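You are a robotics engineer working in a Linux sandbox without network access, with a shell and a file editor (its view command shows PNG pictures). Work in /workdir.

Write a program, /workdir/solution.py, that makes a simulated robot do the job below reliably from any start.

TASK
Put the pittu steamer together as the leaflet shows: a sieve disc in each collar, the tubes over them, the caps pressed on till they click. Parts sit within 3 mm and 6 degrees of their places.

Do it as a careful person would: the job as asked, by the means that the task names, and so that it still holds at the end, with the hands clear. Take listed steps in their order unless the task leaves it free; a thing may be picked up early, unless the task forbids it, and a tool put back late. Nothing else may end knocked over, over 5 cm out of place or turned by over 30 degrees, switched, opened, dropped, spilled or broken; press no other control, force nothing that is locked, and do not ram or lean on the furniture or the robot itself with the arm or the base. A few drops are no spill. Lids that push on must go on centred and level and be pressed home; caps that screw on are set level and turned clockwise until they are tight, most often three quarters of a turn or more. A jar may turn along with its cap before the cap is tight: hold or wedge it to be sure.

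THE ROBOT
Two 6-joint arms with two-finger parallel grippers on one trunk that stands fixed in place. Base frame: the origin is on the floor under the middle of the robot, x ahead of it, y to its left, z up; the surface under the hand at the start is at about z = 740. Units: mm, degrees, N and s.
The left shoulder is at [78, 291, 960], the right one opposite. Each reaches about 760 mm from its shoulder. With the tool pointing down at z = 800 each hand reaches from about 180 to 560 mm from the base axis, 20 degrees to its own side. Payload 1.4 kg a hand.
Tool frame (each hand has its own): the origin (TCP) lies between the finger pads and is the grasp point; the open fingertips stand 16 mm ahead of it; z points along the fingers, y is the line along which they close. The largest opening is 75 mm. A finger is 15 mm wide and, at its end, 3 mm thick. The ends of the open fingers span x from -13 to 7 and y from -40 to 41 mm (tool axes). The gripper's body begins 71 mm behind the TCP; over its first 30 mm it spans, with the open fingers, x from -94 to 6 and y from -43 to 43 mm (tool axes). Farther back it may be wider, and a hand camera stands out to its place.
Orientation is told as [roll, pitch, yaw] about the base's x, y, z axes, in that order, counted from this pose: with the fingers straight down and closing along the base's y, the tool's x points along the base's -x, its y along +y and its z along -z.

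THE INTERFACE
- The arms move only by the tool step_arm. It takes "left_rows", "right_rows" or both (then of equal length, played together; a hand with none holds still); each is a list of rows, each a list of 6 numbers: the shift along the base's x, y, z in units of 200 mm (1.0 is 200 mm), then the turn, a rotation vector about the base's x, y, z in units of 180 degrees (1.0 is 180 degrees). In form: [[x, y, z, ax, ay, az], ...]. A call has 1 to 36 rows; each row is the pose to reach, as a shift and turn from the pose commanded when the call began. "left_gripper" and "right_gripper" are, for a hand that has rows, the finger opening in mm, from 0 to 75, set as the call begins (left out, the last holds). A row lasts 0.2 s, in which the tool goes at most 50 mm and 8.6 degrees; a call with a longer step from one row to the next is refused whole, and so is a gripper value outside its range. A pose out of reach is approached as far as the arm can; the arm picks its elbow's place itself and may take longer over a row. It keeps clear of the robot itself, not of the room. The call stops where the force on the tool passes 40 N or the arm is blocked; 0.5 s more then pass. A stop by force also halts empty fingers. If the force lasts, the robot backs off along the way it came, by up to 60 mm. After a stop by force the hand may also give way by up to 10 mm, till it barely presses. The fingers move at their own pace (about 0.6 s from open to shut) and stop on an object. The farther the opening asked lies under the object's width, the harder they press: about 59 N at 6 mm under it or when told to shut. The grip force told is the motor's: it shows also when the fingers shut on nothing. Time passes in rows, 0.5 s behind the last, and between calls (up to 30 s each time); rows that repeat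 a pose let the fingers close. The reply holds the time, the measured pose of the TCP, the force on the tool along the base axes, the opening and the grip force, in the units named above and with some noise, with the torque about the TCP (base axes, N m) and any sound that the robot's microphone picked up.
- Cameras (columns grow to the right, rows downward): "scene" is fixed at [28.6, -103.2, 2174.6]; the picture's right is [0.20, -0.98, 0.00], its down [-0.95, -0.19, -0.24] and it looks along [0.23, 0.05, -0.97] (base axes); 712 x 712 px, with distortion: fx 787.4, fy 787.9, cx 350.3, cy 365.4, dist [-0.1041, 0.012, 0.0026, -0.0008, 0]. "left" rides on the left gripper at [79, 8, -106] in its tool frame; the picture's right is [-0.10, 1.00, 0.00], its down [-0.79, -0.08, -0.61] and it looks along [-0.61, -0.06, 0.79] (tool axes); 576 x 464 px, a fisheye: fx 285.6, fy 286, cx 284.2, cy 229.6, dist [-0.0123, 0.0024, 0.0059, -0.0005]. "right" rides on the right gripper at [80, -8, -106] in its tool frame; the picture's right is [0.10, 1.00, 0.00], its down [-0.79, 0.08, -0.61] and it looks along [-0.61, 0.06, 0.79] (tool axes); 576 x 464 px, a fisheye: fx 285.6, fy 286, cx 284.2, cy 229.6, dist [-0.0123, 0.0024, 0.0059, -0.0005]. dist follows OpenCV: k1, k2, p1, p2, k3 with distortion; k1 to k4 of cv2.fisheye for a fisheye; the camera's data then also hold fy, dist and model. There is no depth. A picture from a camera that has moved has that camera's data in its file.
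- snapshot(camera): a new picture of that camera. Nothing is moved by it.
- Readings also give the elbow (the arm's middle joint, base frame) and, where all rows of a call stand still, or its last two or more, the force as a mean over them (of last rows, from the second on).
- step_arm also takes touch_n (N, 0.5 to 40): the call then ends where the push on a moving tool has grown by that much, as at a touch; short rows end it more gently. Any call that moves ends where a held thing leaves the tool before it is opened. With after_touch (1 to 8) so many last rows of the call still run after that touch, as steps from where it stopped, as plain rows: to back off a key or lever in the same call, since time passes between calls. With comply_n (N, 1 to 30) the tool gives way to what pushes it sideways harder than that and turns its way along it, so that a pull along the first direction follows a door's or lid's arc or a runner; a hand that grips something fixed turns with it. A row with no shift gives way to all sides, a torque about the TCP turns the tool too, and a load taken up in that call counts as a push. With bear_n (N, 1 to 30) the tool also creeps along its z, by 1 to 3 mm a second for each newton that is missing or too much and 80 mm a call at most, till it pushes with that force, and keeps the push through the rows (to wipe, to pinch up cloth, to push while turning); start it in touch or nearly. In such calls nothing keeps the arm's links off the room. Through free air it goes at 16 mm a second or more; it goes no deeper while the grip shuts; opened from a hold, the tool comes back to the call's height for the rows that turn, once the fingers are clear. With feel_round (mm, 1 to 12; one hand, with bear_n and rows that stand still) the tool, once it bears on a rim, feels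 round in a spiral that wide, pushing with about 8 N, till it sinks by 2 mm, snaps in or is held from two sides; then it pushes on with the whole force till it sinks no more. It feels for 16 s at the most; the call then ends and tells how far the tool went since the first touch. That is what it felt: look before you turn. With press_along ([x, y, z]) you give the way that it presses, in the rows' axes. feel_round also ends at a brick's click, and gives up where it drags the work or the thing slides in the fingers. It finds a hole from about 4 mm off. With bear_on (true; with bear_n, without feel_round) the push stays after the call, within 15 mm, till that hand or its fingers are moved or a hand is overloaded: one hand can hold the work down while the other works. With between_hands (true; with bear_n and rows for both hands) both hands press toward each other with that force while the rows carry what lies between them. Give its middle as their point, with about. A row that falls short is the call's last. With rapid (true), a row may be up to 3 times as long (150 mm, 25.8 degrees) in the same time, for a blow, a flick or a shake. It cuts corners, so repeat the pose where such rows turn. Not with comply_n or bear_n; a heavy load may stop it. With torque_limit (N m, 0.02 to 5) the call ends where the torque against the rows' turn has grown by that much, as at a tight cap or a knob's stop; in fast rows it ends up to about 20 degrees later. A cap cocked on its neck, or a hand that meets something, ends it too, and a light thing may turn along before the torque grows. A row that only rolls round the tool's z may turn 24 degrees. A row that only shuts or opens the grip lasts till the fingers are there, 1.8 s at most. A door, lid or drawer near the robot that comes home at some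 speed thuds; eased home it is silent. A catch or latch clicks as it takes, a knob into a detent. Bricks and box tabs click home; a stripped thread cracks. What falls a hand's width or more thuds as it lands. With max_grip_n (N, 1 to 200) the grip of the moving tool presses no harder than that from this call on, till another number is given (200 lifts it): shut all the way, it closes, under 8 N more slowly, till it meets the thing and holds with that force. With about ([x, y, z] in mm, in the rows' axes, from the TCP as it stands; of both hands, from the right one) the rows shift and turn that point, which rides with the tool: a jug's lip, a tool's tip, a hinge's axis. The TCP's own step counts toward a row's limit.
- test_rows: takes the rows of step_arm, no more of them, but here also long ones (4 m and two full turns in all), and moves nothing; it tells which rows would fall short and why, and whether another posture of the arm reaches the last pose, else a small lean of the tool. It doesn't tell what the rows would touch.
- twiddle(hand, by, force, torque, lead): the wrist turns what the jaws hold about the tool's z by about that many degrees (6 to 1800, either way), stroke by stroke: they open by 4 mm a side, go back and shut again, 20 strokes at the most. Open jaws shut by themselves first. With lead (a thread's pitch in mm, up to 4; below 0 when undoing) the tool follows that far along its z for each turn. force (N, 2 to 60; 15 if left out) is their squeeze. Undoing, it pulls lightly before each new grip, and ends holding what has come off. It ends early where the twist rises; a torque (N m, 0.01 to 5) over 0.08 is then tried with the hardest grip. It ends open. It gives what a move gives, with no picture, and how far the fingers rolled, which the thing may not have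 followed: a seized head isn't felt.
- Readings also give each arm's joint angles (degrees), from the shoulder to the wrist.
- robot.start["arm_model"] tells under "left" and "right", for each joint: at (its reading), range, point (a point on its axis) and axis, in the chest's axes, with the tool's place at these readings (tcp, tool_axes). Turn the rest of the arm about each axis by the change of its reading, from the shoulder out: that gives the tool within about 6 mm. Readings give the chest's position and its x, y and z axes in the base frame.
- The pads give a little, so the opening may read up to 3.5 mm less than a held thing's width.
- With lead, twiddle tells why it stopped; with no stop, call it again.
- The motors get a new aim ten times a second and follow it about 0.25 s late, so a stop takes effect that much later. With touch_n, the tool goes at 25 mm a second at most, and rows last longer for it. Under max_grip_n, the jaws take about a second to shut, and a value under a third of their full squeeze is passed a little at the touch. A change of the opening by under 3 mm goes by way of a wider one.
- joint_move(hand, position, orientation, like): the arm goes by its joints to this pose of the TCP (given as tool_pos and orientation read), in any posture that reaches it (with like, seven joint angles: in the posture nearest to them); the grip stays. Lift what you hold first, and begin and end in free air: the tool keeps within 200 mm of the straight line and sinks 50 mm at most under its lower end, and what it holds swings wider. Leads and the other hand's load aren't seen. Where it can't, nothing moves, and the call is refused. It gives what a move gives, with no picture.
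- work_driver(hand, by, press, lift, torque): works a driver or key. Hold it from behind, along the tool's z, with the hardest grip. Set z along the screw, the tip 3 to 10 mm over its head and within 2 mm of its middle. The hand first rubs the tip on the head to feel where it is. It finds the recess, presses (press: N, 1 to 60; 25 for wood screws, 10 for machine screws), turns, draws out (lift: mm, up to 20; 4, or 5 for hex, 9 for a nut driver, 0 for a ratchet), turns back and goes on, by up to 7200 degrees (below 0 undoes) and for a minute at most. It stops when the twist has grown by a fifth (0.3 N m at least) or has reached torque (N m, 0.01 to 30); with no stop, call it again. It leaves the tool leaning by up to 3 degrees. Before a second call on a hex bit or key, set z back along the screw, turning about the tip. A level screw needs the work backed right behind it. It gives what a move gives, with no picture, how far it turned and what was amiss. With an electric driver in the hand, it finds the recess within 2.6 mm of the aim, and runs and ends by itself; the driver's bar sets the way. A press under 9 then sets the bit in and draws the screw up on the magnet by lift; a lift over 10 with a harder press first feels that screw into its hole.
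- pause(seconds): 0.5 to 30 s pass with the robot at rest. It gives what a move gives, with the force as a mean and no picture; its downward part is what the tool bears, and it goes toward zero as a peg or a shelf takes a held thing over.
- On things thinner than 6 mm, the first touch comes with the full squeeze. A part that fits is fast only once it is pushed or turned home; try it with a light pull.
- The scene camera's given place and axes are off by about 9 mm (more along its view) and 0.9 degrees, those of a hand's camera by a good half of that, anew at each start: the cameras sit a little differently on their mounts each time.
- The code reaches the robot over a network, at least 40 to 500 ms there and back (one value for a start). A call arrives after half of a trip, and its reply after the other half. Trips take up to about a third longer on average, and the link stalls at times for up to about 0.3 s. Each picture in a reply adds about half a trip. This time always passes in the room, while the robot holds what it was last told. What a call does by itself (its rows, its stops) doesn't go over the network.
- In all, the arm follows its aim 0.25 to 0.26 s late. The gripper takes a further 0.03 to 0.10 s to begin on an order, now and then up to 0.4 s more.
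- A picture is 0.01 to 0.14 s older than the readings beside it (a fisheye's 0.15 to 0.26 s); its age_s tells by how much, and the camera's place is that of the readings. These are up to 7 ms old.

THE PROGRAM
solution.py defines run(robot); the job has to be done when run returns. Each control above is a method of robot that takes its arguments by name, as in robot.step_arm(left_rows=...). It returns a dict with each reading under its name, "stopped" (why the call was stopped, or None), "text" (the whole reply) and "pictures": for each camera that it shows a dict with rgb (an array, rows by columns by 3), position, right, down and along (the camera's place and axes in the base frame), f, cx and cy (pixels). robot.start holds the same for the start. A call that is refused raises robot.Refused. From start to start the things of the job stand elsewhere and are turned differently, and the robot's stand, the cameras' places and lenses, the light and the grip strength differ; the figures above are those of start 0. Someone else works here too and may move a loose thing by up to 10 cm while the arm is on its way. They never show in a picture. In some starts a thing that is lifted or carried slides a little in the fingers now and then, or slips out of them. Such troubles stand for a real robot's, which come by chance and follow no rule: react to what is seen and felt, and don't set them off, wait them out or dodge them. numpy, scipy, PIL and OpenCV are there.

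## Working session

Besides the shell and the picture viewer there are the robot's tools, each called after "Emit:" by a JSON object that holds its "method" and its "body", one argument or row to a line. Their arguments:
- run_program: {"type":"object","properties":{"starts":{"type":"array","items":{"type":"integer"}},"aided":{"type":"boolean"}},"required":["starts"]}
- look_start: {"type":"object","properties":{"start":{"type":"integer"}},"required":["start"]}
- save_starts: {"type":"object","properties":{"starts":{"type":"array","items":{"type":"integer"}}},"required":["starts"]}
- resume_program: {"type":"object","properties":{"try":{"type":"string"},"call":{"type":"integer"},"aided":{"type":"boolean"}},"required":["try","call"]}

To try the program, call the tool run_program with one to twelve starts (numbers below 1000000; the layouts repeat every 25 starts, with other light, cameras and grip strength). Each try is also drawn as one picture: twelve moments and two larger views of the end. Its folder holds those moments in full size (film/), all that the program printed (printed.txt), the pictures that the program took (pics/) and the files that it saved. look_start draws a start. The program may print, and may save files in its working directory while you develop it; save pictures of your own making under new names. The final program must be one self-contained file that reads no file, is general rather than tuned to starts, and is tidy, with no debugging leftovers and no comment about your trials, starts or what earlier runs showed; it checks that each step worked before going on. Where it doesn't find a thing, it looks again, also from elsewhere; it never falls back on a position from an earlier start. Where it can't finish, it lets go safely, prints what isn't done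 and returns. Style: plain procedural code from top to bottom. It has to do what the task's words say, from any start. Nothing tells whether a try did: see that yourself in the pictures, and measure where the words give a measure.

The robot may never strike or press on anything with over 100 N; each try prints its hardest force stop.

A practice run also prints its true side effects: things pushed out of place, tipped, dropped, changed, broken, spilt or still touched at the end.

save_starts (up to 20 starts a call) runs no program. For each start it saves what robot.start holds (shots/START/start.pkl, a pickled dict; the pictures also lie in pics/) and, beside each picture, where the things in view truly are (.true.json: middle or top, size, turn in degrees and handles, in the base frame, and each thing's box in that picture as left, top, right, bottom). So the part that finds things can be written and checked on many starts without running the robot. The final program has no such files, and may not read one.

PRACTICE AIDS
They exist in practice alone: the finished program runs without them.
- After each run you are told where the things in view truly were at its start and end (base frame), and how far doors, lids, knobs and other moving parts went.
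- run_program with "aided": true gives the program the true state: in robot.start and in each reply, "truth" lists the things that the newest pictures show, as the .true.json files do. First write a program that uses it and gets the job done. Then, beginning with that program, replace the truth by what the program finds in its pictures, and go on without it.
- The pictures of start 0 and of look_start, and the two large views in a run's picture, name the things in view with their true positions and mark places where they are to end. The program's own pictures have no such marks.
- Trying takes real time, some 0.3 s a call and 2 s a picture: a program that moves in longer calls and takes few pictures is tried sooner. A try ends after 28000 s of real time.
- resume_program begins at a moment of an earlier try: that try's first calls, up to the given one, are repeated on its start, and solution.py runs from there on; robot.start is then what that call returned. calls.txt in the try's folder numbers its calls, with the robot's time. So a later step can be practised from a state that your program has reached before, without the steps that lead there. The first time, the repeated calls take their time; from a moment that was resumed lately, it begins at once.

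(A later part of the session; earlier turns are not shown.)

```bash
cd /workdir && ls && ls runs && wc -l src/*.py dev/*.py && cat runs/009_start0/dev.txt
```

```text
__pycache__
build.sh
dev
pics
runs
shots
solution.py
src
start0
tools
view
003_start28
004_start0
005_start0
005_start1
006_start3
007_start3
008_start12
008_start17
008_start23
008_start3
008_start4
008_start8
009_start0
009_start3
  320 src/1_geometry.py
  390 src/2_vision.py
   50 src/3_job.py
  108 src/4_motion.py
   78 src/6_survey.py
   48 dev/base0.py
   15 dev/cam0.py
   20 dev/devhead.py
   10 dev/devtail.py
   26 dev/e1.py
   36 dev/e2.py
   20 dev/e3.py
   26 dev/e4.py
   55 dev/fing.py
   14 dev/lib.py
   29 dev/t1.py
   25 dev/t2.py
    6 dev/t3.py
   62 dev/t4.py
   47 dev/t5.py
    8 dev/t6.py
   11 dev/t7.py
   21 dev/t8.py
   15 dev/u1.py
   18 dev/u2.py
   17 dev/u3.py
    8 dev/u3b.py
   12 dev/u4.py
   28 dev/vis0.py
  104 dev/vis1.py
   31 dev/x1.py
 1658 total
[4 5] found scene lid [610. 398.] 0.79
[4 5] found scene pot [474. 126.] 0.91
[4 5] found scene cap [ 354. -114.] 0.94
[4 5] found scene disc [302.   2.] 0.84
[4 5] found scene disc [258. 230.] 0.82
[4 5] found scene disc [ 678. -142.] 0.62
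[4 5] found scene tube [ 530. -402.] 0.63
[4 5] found scene tube [ 494. -114.] 0.62
[5 5]   track left pot [476.13  92.5  740.  ] True 0.74 2.3
[5 5]   track left lid [612.47 363.1  740.  ] True 0.61 1.6
[5 5]   track left disc [314.95  -1.14 740.  ] True 0.74 6.5
[5 5]   track left disc [276.1  227.31 740.  ] True 0.83 1.4
[5 5]   track left disc [ 686.82 -146.85  740.  ] False 0.24 1.5
[5 5]   track left tube [ 537.37 -404.15  740.  ] False 0.27 0.3
[5 5]   track left tube [ 506.   -118.91  740.  ] True 0.63 1.5
[5 5]   track left cap [ 366.09 -117.87  740.  ] True 0.76 0.7
[5 5] found left cap [ 290. -294.] 0.61
[5 5] found left disc [366. 430.] 0.79
[6 5]   track right pot [480.33  95.75 740.  ] True 0.72 0.7
[6 5]   track right lid [614.21 360.72 740.  ] True 0.51 1.7
[6 5]   track right disc [315.08  -1.23 740.  ] True 0.73 0.4
[6 5]   track right disc [275.68 225.91 740.  ] True 0.63 1.0
[6 5]   track right disc [366.53 429.19 740.  ] True 0.54 0.4
[6 5]   track right tube [ 504.63 -119.94  740.  ] True 0.46 0.2
[6 5]   track right cap [ 364.98 -118.41  740.  ] True 0.95 0.3
[6 5]   track right cap [ 286.22 -292.54  740.  ] True 0.95 0.2
[6 5] found right cap [ 402. -362.] 0.9
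[6 5] found right tube [ 394. -238.] 0.56
[6 5] found right tube [ 530. -398.] 0.44
[7 27]   glide l 14 push [ 1.  1. -1. -1. -1. -1.] miss [-0.18  0.12  0.19 -0.35 -0.15 -0.12]
[7 27] left [ 14.1    5.84  94.05  71.27  87.84 -10.71] None
[8 27]   track left pot [480.9   95.98 740.  ] True 0.87 4.5
[8 27]   track left lid [613.96 361.15 740.  ] True 0.71 5.9
[8 27]   track left disc [315.16  -0.72 740.  ] True 0.75 0.4
[8 27]   track left disc [275.92 225.41 740.  ] True 0.88 0.4
[8 27]   track left disc [366.39 428.36 740.  ] True 0.84 0.7
[8 27]   track left tube [ 395.52 -236.31  740.  ] True 0.4 0.4
[8 27]   track left tube [ 536.07 -405.24  740.  ] True 0.43 0.6
[8 27]   track left cap [ 365.62 -118.56  740.  ] True 0.73 1.0
[8 27]   track left cap [ 287.14 -292.8   740.  ] True 0.58 0.9
[8 27]   track left cap [ 403.1  -363.98  740.  ] True 0.58 1.1
[9 32]   glide l 11 push [-1.  1.  1. -1.  1.  1.] miss [ 0.3   0.19 -0.05  0.16  0.26  0.14]
[9 32] left [-7.25  6.59 99.89 59.27 92.22  7.52] None
[10 32]   track left pot [481.29  95.4  740.  ] True 0.9 2.7
[10 32]   track left lid [615.16 361.22 740.  ] True 0.66 2.9
[10 32]   track left disc [367.73 429.19 740.  ] True 0.84 0.7
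[11 36]   glide l 12 push [ 1.  1. -1. -1.  1.  1.] miss [-0.08 -0.25 -0.11  0.14 -0.05  0.07]
[11 36] left [14.92 17.39 87.62 46.34 97.32 12.91] None
[12 36]   track left pot [481.54  95.48 740.  ] True 0.95 1.6
[12 36]   track left lid [614.7  361.11 740.  ] True 0.75 1.2
[12 36]   track left tube [ 505.54 -119.99  740.  ] True 0.73 1.0
[13 40]   glide l 6 push [-1. -1.  1. -1. -1. -1.] miss [ 0.08  0.2  -0.06 -0.14  0.04  0.17]
[13 40]   settle 0 [-0.58  0.81  0.85] 0.09
[14 41]   glide l 2 push [0. 0. 0. 1. 1. 0.] miss [ 0.01 -0.06  0.05  0.26 -0.22  0.01]
[14 41]   settle 1 [1.89 0.27 1.17] 0.41
[15 43]   glide l 2 push [ 0.  0.  0. -1.  1.  0.] miss [-0.06  0.02  0.04  0.13  0.13 -0.05]
[15 43]   settle 2 [ 0.76 -1.24  1.33] 0.43
[16 45]   glide l 2 push [ 0. -1.  0. -1. -1. -1.] miss [ 0.    0.07 -0.11 -0.18 -0.11 -0.14]
[16 45]   settle 3 [-0.81  0.79  0.16] 0.24
[17 47]   glide l 2 push [0. 0. 0. 1. 1. 0.] miss [-0.03 -0.03  0.06  0.29 -0.32 -0.04]
[17 47]   settle 4 [ 2.04 -0.24  0.79] 0.43
[18 49]   glide l 2 push [ 0.  0.  0. -1.  0.  0.] miss [-0.04 -0.05  0.07 -0.47 -0.05 -0.02]
[18 49]   settle 5 [-2.57  0.86 -0.41] 0.53
[19 51]   glide l 2 push [0. 0. 0. 1. 0. 0.] miss [ 0.04  0.03 -0.06  0.06  0.04  0.03]
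[19 51]   settle 6 [0.46 0.2  0.36] 0.23
[19 51] settled True
[20 54]   glide l 4 push [-1.  1. -1. -1. -1. -1.] miss [-0.05 -0.07  0.22 -0.07  0.14 -0.1 ]
[20 54]   settle 0 [ 0.59 -1.28  0.62] 0.19
[21 56]   glide l 2 push [ 0.  0.  0. -1. -1.  0.] miss [-0.03  0.02 -0.08  0.21  0.13 -0.03]
[21 56]   settle 1 [ 0.54 -1.04  0.43] 0.12
[22 58]   glide l 2 push [ 0.  0.  0. -1. -1.  0.] miss [-0.    0.04 -0.07  0.17  0.1  -0.  ]
[22 58]   settle 2 [ 0.48 -0.59  0.33] 0.11
[23 60]   glide l 2 push [ 0.  0.  0. -1. -1.  0.] miss [ 0.05 -0.08  0.03  0.05  0.08 -0.04]
[23 60]   settle 3 [ 0.5  -0.18  0.46] 0.18
[23 60] settled True
[24 62]   glide l 4 push [-1.  1. -1. -1. -1. -1.] miss [ 0.1  -0.05 -0.28  0.13  0.09  0.04]
[24 62]   settle 0 [-1.12  0.66 -1.78] 0.21
[25 64]   glide l 2 push [-1.  0.  1. -1. -1.  0.] miss [ 0.07  0.08  0.01 -0.2  -0.02 -0.02]
[25 64]   settle 1 [-0.82  0.84  0.01] 0.17
[26 66]   glide l 2 push [0. 0. 0. 1. 1. 0.] miss [ 0.01 -0.04  0.04  0.22 -0.21 -0.01]
[26 66]   settle 2 [1.54 0.34 0.33] 0.24
[27 68]   glide l 2 push [ 0.  0.  0. -1.  1.  0.] miss [ 0.01  0.01 -0.01 -0.07  0.06  0.02]
[27 68]   settle 3 [-0.48 -0.04 -0.02] 0.19
[27 68] settled True
[28 73]   glide l 19 push [-1. -1.  1.  1.  1.  1.] miss [ 0.07 -0.86  0.29 -0.32  0.37  0.02]
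[29 77]   glide r 13 push [ 1.  1. -1. -1. -1. -1.] miss [-0.05  0.07  0.03 -0.13  0.22  0.22]
[29 77] right [ 14.81   2.78  96.88  71.33  88.01 -10.01] None
[30 77]   track right pot [481.89  95.26 740.  ] True 0.82 5.1
[30 77]   track right disc [315.77  -0.52 740.  ] True 0.79 0.6
[30 77]   track right disc [277.08 225.81 740.  ] True 0.61 1.6
[30 77]   track right disc [367.92 428.87 740.  ] True 0.53 1.7
[30 77]   track right tube [ 395.29 -236.53  740.  ] True 0.67 2.1
[30 77]   track right tube [ 505.49 -120.1   740.  ] True 0.64 0.6
[30 77]   track right tube [ 535.39 -405.7   740.  ] True 0.7 3.3
[30 77]   track right cap [ 365.77 -118.42  740.  ] True 0.97 0.1
[30 77]   track right cap [ 286.79 -292.62  740.  ] True 0.93 1.0
[30 77]   track right cap [ 402.8  -364.19  740.  ] True 0.95 0.6
[31 82]   glide r 11 push [-1.  1.  1. -1.  1.  1.] miss [ 0.28  0.27 -0.01  0.19  0.04  0.18]
[31 82] right [ -7.47   3.12 103.33  59.23  92.32   7.31] None
[32 82]   track right pot [481.86  95.99 740.  ] True 0.83 4.2
[32 82]   track right tube [ 396.23 -235.84  740.  ] True 0.59 3.3
[32 82]   track right tube [ 506.24 -119.21  740.  ] True 0.6 1.7
[32 82]   track right tube [ 537.09 -404.95  740.  ] True 0.73 4.3
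[32 82]   track right cap [ 366.58 -118.06  740.  ] True 0.94 0.2
[32 82]   track right cap [ 403.96 -363.75  740.  ] True 0.96 0.1
[33 87]   glide r 13 push [ 1.  1. -1. -1.  1.  1.] miss [-0.03 -0.2  -0.13  0.07 -0.26 -0.17]
[33 87] right [15.69 14.23 91.19 46.06 97.69 13.57] None
[34 87]   track right pot [482.17  96.29 740.  ] True 0.86 1.8
[34 87]   track right lid [615.4  362.19 740.  ] True 0.56 5.5
[34 87]   track right tube [ 506.11 -119.31  740.  ] True 0.59 1.9
[34 87]   track right tube [ 536.94 -404.78  740.  ] True 0.75 2.1
[35 90]   glide r 6 push [-1. -1.  1. -1. -1. -1.] miss [-0.16  0.04  0.1   0.15 -0.08 -0.04]
[35 90]   settle 0 [1.35 1.12 0.95] 0.31
[36 92]   glide r 2 push [ 0.  0.  0. -1. -1.  0.] miss [ 0.03  0.01 -0.01  0.17  0.17  0.03]
[36 92]   settle 1 [0.79 0.78 0.86] 0.22
[37 94]   glide r 2 push [ 0.  0.  0. -1. -1.  0.] miss [ 0.03 -0.06  0.05 -0.04  0.13  0.02]
[37 94]   settle 2 [-0.03  0.39  0.59] 0.11
[37 94] settled True
[38 97]   glide r 4 push [-1.  1. -1. -1. -1. -1.] miss [ 0.1   0.05  0.08 -0.1   0.14  0.  ]
[38 97]   settle 0 [ 0.11 -0.05  0.66] 0.14
[38 97] settled True
[39 99]   glide r 4 push [-1.  1. -1. -1. -1. -1.] miss [ 0.04 -0.22  0.17 -0.03 -0.12 -0.2 ]
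[39 99]   settle 0 [ 0.62 -0.41 -0.59] 0.28
[40 101]   glide r 2 push [ 0.  0.  0. -1.  1.  0.] miss [-0.08 -0.03  0.01  0.01 -0.32  0.02]
[40 101]   settle 1 [ 0.02  0.03 -0.88] 0.25
[40 101] settled True
[41 106]   glide r 18 push [-1. -1.  1.  1.  1.  1.] miss [-0.08 -0.8  -0.02 -0.16 -0.12 -0.17]
[42 106]   track scene pot [482.3   95.93 740.  ] True 0.92 0.5
[42 106]   track scene lid [615.63 361.96 740.  ] True 0.82 0.9
[42 106]   track scene disc [316.35  -0.05 740.  ] True 0.85 0.3
[42 106]   track scene disc [277.22 226.22 740.  ] True 0.84 0.4
[42 106]   track scene tube [ 396.47 -235.97  740.  ] True 0.67 0.5
[42 106]   track scene tube [ 506.34 -119.25  740.  ] True 0.62 0.4
[42 106]   track scene tube [ 537.15 -404.9   740.  ] True 0.64 0.3
[42 106]   track scene cap [ 366.65 -117.95  740.  ] True 0.96 0.1
[42 106] pot [482.31  96.13 740.  ] [2.35 2.82] 2
[42 106] lid [615.47 362.24 740.  ] [3.05 3.38] 2
[42 106] disc [316.34   0.08 740.  ] [2.27 2.27] 2
[42 106] disc [277.19 226.31 740.  ] [2.57 2.18] 2
[42 106] disc [367.9  429.66 740.  ] [3.24 2.49] 2
[42 106] tube [ 396.44 -235.96  740.  ] [2.58 2.51] 2
[42 106] tube [ 506.34 -119.22  740.  ] [2.37 2.91] 2
[42 106] tube [ 537.17 -404.9   740.  ] [3.14 3.06] 2
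[42 106] cap [ 366.65 -117.95  740.  ] [2.35 2.41] 2
[42 106] cap [ 288.01 -292.29  740.  ] [2.73 2.22] 2
[42 106] cap [ 404.09 -363.68  740.  ] [2.97 2.56] 2
[42 106] [ 0.12  0.49 -0.03 -1.16  1.65  1.8  -6.89 -0.13  0.82 -0.05 -0.58 -0.   -0.   -0.   -0.    0.    0.   -0.    1.13 -3.67  2.15 -0.42  0.1   0.29] [0.59 1.35 1.12 1.05 1.06 0.72] [-0.12  0.11 -0.23 -0.01 -0.13 -0.03]
[42 106] [ 0.08  0.59  0.03  1.9  -0.46  0.96  8.24 -0.01 -1.04  0.   -0.61  0.    0.01  0.01 -0.   -0.    0.    0.    2.23  0.71  2.93 -0.09 -0.05 -0.18] [0.47 1.31 1.17 1.34 1.23 0.83] [-0.04  0.17 -0.24 -0.05  0.08  0.07]
[43 106] 0 765 0 {'left hand would fall short': "row 18, 19, 20, 21, 22, 23 (row 18: the arm would meet the robot's body; short by 7.0 mm and 0.0 degrees; no clear posture reaches the last pose from here)"}
[44 106] 0 765 15 {'left hand would fall short': "row 15, 16, 17, 18, 19, 20, 21, 22, 23 (row 15: the arm would meet the robot's body; short by 5.0 mm and 0.0 degrees; no clear posture reaches the last pose from here)"}
[45 106] 0 765 30 {'left hand would fall short': "row 14, 15, 16, 17, 18, 19, 20, 21, 22, 23 (row 14: the arm would meet the robot's body; short by 8.0 mm and 0.0 degrees; no clear posture reaches the last pose from here)"}
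[46 106] 0 850 0 {'left hand would fall short': "row 20, 21, 22, 23 (row 20: the arm would meet the robot's body; short by 13.0 mm and 0.0 degrees; no clear posture reaches the last pose from here)"}
[47 106] 0 850 15 {'left hand would fall short': "row 19, 20, 21, 22, 23 (row 19: the arm would meet the robot's body; short by 4.0 mm and 0.0 degrees; no clear posture reaches the last pose from here)"}
[48 106] 0 850 30 {'left hand would fall short': "row 19, 20, 21, 22, 23 (row 19: the arm would meet the robot's body; short by 6.0 mm and 0.0 degrees; no clear posture reaches the last pose from here)"}
[49 106] 300 765 0 {'left hand would fall short': "row 19, 20, 21, 22, 23 (row 19: the arm would meet the robot's body; short by 6.0 mm and 0.0 degrees; no clear posture reaches the last pose from here; it does with the tool turned by [0.0, 30.0, 0.0] degrees about the base axes)"}
[50 106] 300 765 15 {'left hand would fall short': "row 10, 11, 12, 13, 14, 15, 16, 17, 18, 19, 20, 21, 22, 23 (row 10: the arm would meet the robot's body; short by 5.0 mm and 0.0 degrees; no clear posture reaches the last pose from here)"}
[51 106] 300 765 30 {'left hand would fall short': "row 8, 9, 10, 11, 12, 13, 14, 15, 16, 17, 18, 19, 20, 21, 22, 23 (row 8: the arm would meet the robot's body; short by 4.0 mm and 0.0 degrees; no clear posture reaches the last pose from here)"}
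[52 106] 300 850 0 {'left hand would fall short': "row 17, 18, 19, 20, 21, 22, 23 (row 17: the arm would meet the robot's body; short by 7.0 mm and 0.0 degrees; no clear posture reaches the last pose from here)"}
[53 106] 300 850 15 {'left hand would fall short': "row 14, 15, 16, 17, 18, 19, 20, 21, 22, 23 (row 14: the arm would meet the robot's body; short by 7.0 mm and 0.0 degrees; no clear posture reaches the last pose from here)"}
[54 106] 300 850 30 {'left hand would fall short': "row 14, 15, 16, 17, 18, 19, 20, 21, 22, 23 (row 14: the arm would meet the robot's body; short by 11.0 mm and 0.0 degrees; no clear posture reaches the last pose from here)"}
[54 106] cpu 21.077235722
```

```bash
cd /workdir && cat src/1_geometry.py
```

```text
"""Puts the pittu steamer together: the lid on the pot, a disc in each collar, the tubes, then the caps.

Lengths are in mm and angles in degrees. A pose is a 4 x 4 matrix. A step is six numbers: a shift, and a turn
about the pose's own origin. One Kalman filter holds the errors of both arms, of the cameras and of all parts.
"""
import cv2
import numpy as np
from scipy import ndimage
from scipy.sparse.csgraph import dijkstra
from scipy.spatial.transform import Rotation

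inv = np.linalg.inv
norm = np.linalg.norm

TABLE = 740.0
UP = np.array([0.0, 0.0, 1.0])
SIDE = {"left": 1, "right": -1}
DOWN = np.diag([-1.0, 1.0, -1.0, 1.0])


# ---------------------------------------------------------------- poses

def shift(x, y, z):
    pose = np.eye(4)
    pose[:3, 3] = x, y, z
    return pose


def turn(axis, degrees):
    """A turn about x, y or z (0, 1, 2); for an array of angles, an array of turns."""
    angle = np.radians(degrees)
    pose = np.tile(np.eye(4), np.shape(angle) + (1, 1))
    i, j = (axis + 1) % 3, (axis + 2) % 3
    pose[..., i, i] = pose[..., j, j] = np.cos(angle)
    pose[..., j, i] = np.sin(angle)
    pose[..., i, j] = -np.sin(angle)
    return pose


def carry(pose, points):
    return np.asarray(points, float) @ np.swapaxes(pose[..., :3, :3], -1, -2) + (
        pose[..., None, :3, 3] if pose.ndim > 2 else pose[:3, 3])


def nudge(pose, step):
    moved = shift(*(pose[:3, 3] + step[:3]))
    moved[:3, :3] = Rotation.from_rotvec(step[3:], degrees=True).as_matrix() @ pose[:3, :3]
    return moved


def step_between(start, end):
    swing = Rotation.from_matrix(end[:3, :3] @ start[:3, :3].T).as_rotvec(degrees=True)
    return np.r_[end[:3, 3] - start[:3, 3], swing]


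def lever(origin, point):
    """Turns a step about origin into the same step about point."""
    matrix = np.eye(6)
    matrix[:3, 3:] = np.radians(np.cross(np.eye(3), point - origin).T)
    return matrix


def in_axes(pose):
    """Turns a step in the pose's axes into a step in the outer axes."""
    return np.kron(np.eye(2), pose[:3, :3])


def tilt_of(pose):
    return np.degrees(np.arccos(np.clip(pose[2, 2], -1, 1)))


def disc_grid(radius, spacing):
    line = np.arange(-radius, radius + 0.01, spacing)
    points = np.stack(np.meshgrid(line, line), -1).reshape(-1, 2)
    return points[norm(points, axis=1) <= radius]


# ---------------------------------------------------------------- the arms' geometry

UPPER_ARM = 264.0
FOREARM = np.hypot(245.0, 60.0)
FOREARM_BEND = np.degrees(np.arctan2(60.0, 245.0))
WRIST_TO_TOOL = np.array([44.0, 0.0, 166.3])
JOINT_LOW = np.array([-100.0, -80.0, 22.0, -84.0, 10.0, -110.0])
JOINT_HIGH = np.array([100.0, 112.0, 150.0, 84.0, 170.0, 110.0])
GRIPPER_WEIGHT = 7.0
GRIPPER_MIDDLE = np.array([-35.0, 0.0, -100.0])
FLEX = np.array([0.0, 0.0, 0.0, 0.8, 0.8, 0.0])
BACKLASH = np.array([0.18, 0.09, 0.03, 0.05, 0.15, 0.08])
JOINTS, BASE, STRAY, MOUNT = slice(0, 6), slice(6, 12), slice(12, 18), slice(18, 24)


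def links(hand, base, joints):
    """The frames of the six joints and of the tool, for one posture or an array of them."""
    side, q = SIDE[hand], np.moveaxis(joints, -1, 0)
    frames = [base @ turn(2, -side * q[0])]
    frames.append(frames[-1] @ shift(20, 0, 0) @ turn(1, q[1]))
    frames.append(frames[-1] @ shift(0, 0, UPPER_ARM) @ turn(1, q[2] - 90))
    frames.append(frames[-1] @ shift(245, 0, 60) @ turn(1, q[3] - 90))
    frames.append(frames[-1] @ shift(0, 0, -74) @ turn(0, side * (q[4] - 90)))
    frames.append(frames[-1] @ turn(2, side * q[5]))
    return frames + [frames[-1] @ DOWN @ shift(*WRIST_TO_TOOL)]


def solve_joints(hand, base, pose):
    """The joint angles for a tool pose, or None where it is out of reach."""
    side, local = SIDE[hand], inv(base) @ pose
    wrist = carry(local, -WRIST_TO_TOOL)
    bearing = np.degrees(np.arctan2(wrist[1], wrist[0]))
    axes = turn(2, -bearing) @ local @ DOWN
    pitch = np.arctan2(axes[0, 2], axes[2, 2])
    out, up = np.hypot(wrist[0], wrist[1]) - 20 + 74 * np.sin(pitch), wrist[2] + 74 * np.cos(pitch)
    span = np.hypot(out, up)
    if not 60 < span < UPPER_ARM + FOREARM:
        return None
    shoulder = np.arctan2(out, up) - np.arccos((span**2 + UPPER_ARM**2 - FOREARM**2) / (2 * span * UPPER_ARM))
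    elbow = np.arccos((span**2 - UPPER_ARM**2 - FOREARM**2) / (2 * UPPER_ARM * FOREARM))
    shoulder, elbow = np.degrees(shoulder), np.degrees(elbow) + FOREARM_BEND
    return np.array([-side * bearing, shoulder, elbow, np.degrees(pitch) + 180 - shoulder - elbow,
                     90 - side * np.degrees(np.arcsin(axes[1, 2])),
                     side * np.degrees(np.arctan2(axes[1, 0], axes[1, 1]))])


def jacobian(hand, frames, point):
    """The step about point that one degree of each joint makes."""
    side = SIDE[hand]
    axes = np.array([sign * frame[:3, axis] for frame, axis, sign
                     in zip(frames, (2, 1, 1, 1, 0, 2), (-side, 1, 1, 1, side, side))])
    origins = np.array([frame[:3, 3] for frame in frames[:6]])
    return np.r_[np.radians(np.cross(axes, point - origins).T), axes.T]


def torques(hand, frames, point, weight):
    """The joint torques (N m) of a weight (N) that hangs at point."""
    return -weight * np.degrees(jacobian(hand, frames, point)[2]) / 1000


def nominal_base(hand):
    return shift(60, 300 * SIDE[hand], 960)


def true_base(arm):
    return nudge(nominal_base(arm["hand"]), arm["error"][BASE])


def load_torques(arm, joints):
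    if arm["held"] is None:
        return np.zeros(6)
    frames = links(arm["hand"], nominal_base(arm["hand"]), joints)
    shape = SHAPES[arm["held"]["kind"]]
    middle = carry(frames[-1] @ arm["held"]["pose"], UP * shape["height"] / 2)
    return torques(arm["hand"], frames, middle, shape["weight"])


def joint_error(arm, joints):
    """How far the links stand from the motors' readings, backlash apart."""
    frames = links(arm["hand"], nominal_base(arm["hand"]), joints)
    own = torques(arm["hand"], frames, carry(frames[-1], GRIPPER_MIDDLE), GRIPPER_WEIGHT)
    return arm["error"][JOINTS] + FLEX * (own + load_torques(arm, joints))


def true_joints(arm):
    return arm["read"] + joint_error(arm, arm["read"]) + arm["play"]


def tool_pose(arm, joints=None):
    frames = links(arm["hand"], true_base(arm), true_joints(arm) if joints is None else joints)
    return nudge(frames[-1], arm["error"][STRAY])


def joints_for(arm, pose):
    """The true joint angles that put the tool at pose, or None where they are out of range."""
    joints = solve_joints(arm["hand"], true_base(arm), nudge(pose, -arm["error"][STRAY]))
    if joints is None:
        return None
    motors = joints - arm["error"][JOINTS]
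    return joints if (motors > JOINT_LOW).all() and (motors < JOINT_HIGH).all() else None


def aim(point, yaw, lean):
    """The tool pose at point with level jaws, its fingers leaning from straight down toward yaw."""
    return shift(*point) @ turn(2, yaw) @ turn(1, -lean) @ DOWN


def bearing_of(hand, point):
    return np.degrees(np.arctan2(point[1] - 300 * SIDE[hand], point[0] - 60))


FINGER_CORNERS = np.array([(7.1, 2.8, 14.5), (7.0, 7.2, -10.6), (7.1, 20.2, -42.0), (7.0, 25.0, -72.0),
                           (7.7, 0.0, 16.5), (-6.7, 0.0, 16.4), (-43.5, 0.5, -34.5), (-94.0, 0.0, -65.0),
                           (-6.7, 2.8, 16.0), (7.0, 0.0, -72.0), (-94.0, 12.0, -72.0)])
FINGER_EDGES = ((0, 1, 8), (1, 2, 16), (4, 5, 3), (5, 6, 16))


def along(start, end, count, radius):
    return np.c_[np.linspace(start, end, count), np.full(count, float(radius))]


def gripper_balls(opening, mount):
    """Balls (x, y, z, radius) in the tool's frame that cover the fingers, the gripper's body and its camera."""
    corners = FINGER_CORNERS + (0, opening / 2, 0)
    finger = np.vstack([along(corners[a], corners[b], count, 1) for a, b, count
                        in ((0, 1, 3), (1, 2, 3), (2, 3, 2), (4, 9, 6), (5, 6, 5), (6, 7, 4), (8, 10, 6))])
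    body = [along((x, -30, -86), (x, 30, -86), 4, 16) for x in (-80, -56, -32, -8)]
    return np.vstack([finger, finger * (1, -1, 1, 1), *body, along((-44, 0, -115), (-44, 0, -166), 3, 36),
                      along((-15, 0, -140), mount[:3, 3], 6, 8), [(*mount[:3, 3], 16)]])


def body_balls(arm, joints, opening):
    """The balls of the whole arm in the base frame, for an array of postures."""
    frames = links(arm["hand"], true_base(arm), joints)
    groups = ((frames[1], along((0, 0, 60), (0, 0, UPPER_ARM), 5, 45)),
              (frames[2], along((40, 0, 60), (245, 0, 60), 6, 42)),
              (frames[3], along((0, 0, -35), (0, 0, -74), 2, 42)),
              (frames[6], gripper_balls(opening, arm["mount"])))
    return (np.concatenate([carry(frame, balls[:, :3]) for frame, balls in groups], axis=1),
            np.concatenate([balls[:, 3] for _, balls in groups]))


# ---------------------------------------------------------------- the parts' shapes
# Each part stands on z = 0 of its own frame and is round about z.
# rings: (radius, z, look, points, half arc; below 0 for the far side). sides: (radius, z from, z to, look, points).
# wall: the (radius, z) line that blocks the view. tints: (radius, z, -1 for grey or +1 for redder than the wood).
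# solids: (radius, z from, z to).

EDGE, DARK, RIDGE = 0, 1, 2
COLLARS = [carry(turn(2, 120.0 * i), (52.0, 0, 0)) for i in range(3)]
SHAPES = {
    "pot": dict(rings=[(84.4, 81.6, RIDGE, 40, 180), (86.3, 82.0, EDGE, 48, 180)], sides=[(95.0, 36, 44, EDGE, 2)],
                wall=[(70, 0), (88, 20), (93, 40), (84, 74), (84, 80)], tints=[(82, 72, -1), (40, 2, -1)],
                solids=[(96, 0, 60), (88, 60, 82)], radius=96, height=82, weight=5.0),
    "lid": dict(rings=[(92.1, 9.0, EDGE, 56, 180)], sides=[], wall=[(0, 8), (90, 8)],
                tints=[(84, 9, -1), (12, 9, -1)], solids=[(92, 0, 10), (77, 10, 26)],
                radius=92, height=26, weight=3.0),
    "collar": dict(rings=[(23.0, 24.9, RIDGE, 18, 180), (5.4, 10.1, DARK, 8, 180), (15.5, 20.5, EDGE, 10, 180)],
                   sides=[(24.2, 14, 22, EDGE, 2)], wall=[(23, 10), (23, 24), (21, 20), (16.2, 20), (16.2, 10)],
                   tints=[]),
    "disc": dict(rings=[(20.8, 1.7, EDGE, 32, 180), (5.6, 21.0, EDGE, 8, 180)], sides=[(5.6, 10, 19, EDGE, 2)],
                 wall=[(19.5, 0), (19.5, 1.2), (4.6, 1.2), (4.6, 19.5), (0, 19.5)], tints=[(16, 1.7, -1)],
                 solids=[(21, 0, 2), (6, 2, 22)], radius=21, height=22, weight=0.2),
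    "tube": dict(rings=[(27.4, 2.5, RIDGE, 32, 180), (25.3, 125.0, EDGE, 32, 180), (29.7, 30.1, EDGE, 8, 80)],
                 sides=[(30.1, 34, 86, EDGE, 7), (26.4, 96, 122, EDGE, 4), (26.2, 8, 22, EDGE, 2)],
                 wall=[(25, 0), (25, 30), (29, 30), (29, 90), (25, 90), (25, 124)],
                 tints=[(30, 45, 1), (30, 75, 1)], solids=[(30, 0, 92), (27, 92, 125)],
                 radius=30, height=125, weight=1.5),
    "cap": dict(rings=[(28.8, 12.2, EDGE, 36, 180), (9.8, 27.9, DARK, 8, -70), (8.3, 15.6, DARK, 4, 70)],
                sides=[(9.6, 22, 28, DARK, 3), (28.7, 2, 10, EDGE, 2)],
                wall=[(27.5, 0), (27.5, 11.5), (5.5, 11.5), (5.5, 21), (8.5, 21), (8.5, 27), (0, 27)],
                tints=[(20, 12.3, -1)], solids=[(29.5, 0, 13), (10, 13, 31)], radius=30, height=31, weight=0.5),
}


def pieces(kind):
    own = [(SHAPES[kind], np.zeros(3))]
    return own + [(SHAPES["collar"], centre) for centre in COLLARS] if kind == "lid" else own


def part_pose(part):
    """The pose in the base frame; a held part's own pose is kept in the tool's frame."""
    return part["pose"] if part["arm"] is None else tool_pose(part["arm"]) @ part["pose"]


def hides(kind, points, eye):
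    """Which points the part hides from eye, all in the part's frame."""
    way = eye - points
    length = norm(way, axis=1)[:, None]
    way = way / length
    hidden = np.zeros(len(points), bool)
    for shape, centre in pieces(kind):
        wall, start = np.array(shape["wall"], float), points - centre
        (r0, z0), (r1, z1) = wall[:-1].T, wall[1:].T
        rise = np.where(z1 == z0, 0.01, z1 - z0)
        at, slope = r0 + (r1 - r0) / rise * (start[:, 2:] - z0), (r1 - r0) / rise * way[:, 2:]
        a = (way[:, :2] ** 2).sum(1)[:, None] - slope**2 + 1e-12
        b = (start[:, :2] * way[:, :2]).sum(1)[:, None] - at * slope
        square = b * b - a * ((start[:, :2] ** 2).sum(1)[:, None] - at**2)
        for sign in (1, -1):
            reach = (sign * np.sqrt(np.maximum(square, 0)) - b) / a
            share = (start[:, 2:] + reach * way[:, 2:] - z0) / rise
            hidden |= ((square > 0) & (reach > 2.0) & (reach < length) & (share >= 0) & (share <= 1)).any(1)
    return hidden


def circle(angles):
    return np.c_[np.cos(angles), np.sin(angles), np.zeros(len(angles))]


def outline(kind, eye):
    """The marks of a part that show from eye: rows of point, outward normal, look and tint, in its frame."""
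    rows = []
    for shape, centre in pieces(kind):
        near = eye - centre
        bearing, span = np.arctan2(near[1], near[0]), np.hypot(near[0], near[1])
        for radius, z, look, count, arc in shape["rings"]:
            out = circle(bearing + np.pi * (arc < 0) + np.radians(arc) * ((2 * np.arange(count) + 1) / count - 1))
            points = out * radius + UP * z
            normals = np.cross(np.cross(UP, out), near - points) * (1 if near[2] > z else -1)
            rows.append(np.c_[points + centre, normals / norm(normals, axis=1)[:, None], [(look, 0)] * count])
        for radius, low, high, look, count in shape["sides"]:
            if span > 1.2 * radius:
                out = circle(bearing + np.repeat([1, -1], count) * np.arccos(radius / span))
                heights = np.tile(np.linspace(low, high, count), 2)[:, None]
                rows.append(np.c_[out * radius + UP * heights + centre, out, [(look, 0)] * (2 * count)])
        for radius, z, tint in shape["tints"]:
            out = circle(bearing + np.arange(12) * np.pi / 6)
            rows.append(np.c_[out * radius + UP * z + centre, out, [(EDGE, tint)] * 12])
    rows = np.vstack(rows)
    return rows[~hides(kind, rows[:, :3], eye)]


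def finger_outline(opening, eye):
    """The marks of the two fingers, in the tool's frame."""
    rows = []
    for side in (1, -1):
        corners = (FINGER_CORNERS + (0, opening / 2, 0)) * (1, side, 1)
        for a, b, count in FINGER_EDGES:
            points = np.linspace(corners[a], corners[b], count + 2)[1:-1]
            normals = np.cross(corners[b] - corners[a], eye - points)
            rows.append(np.c_[points, normals / norm(normals, axis=1)[:, None], [(EDGE, 0)] * count])
    return np.vstack(rows)
```

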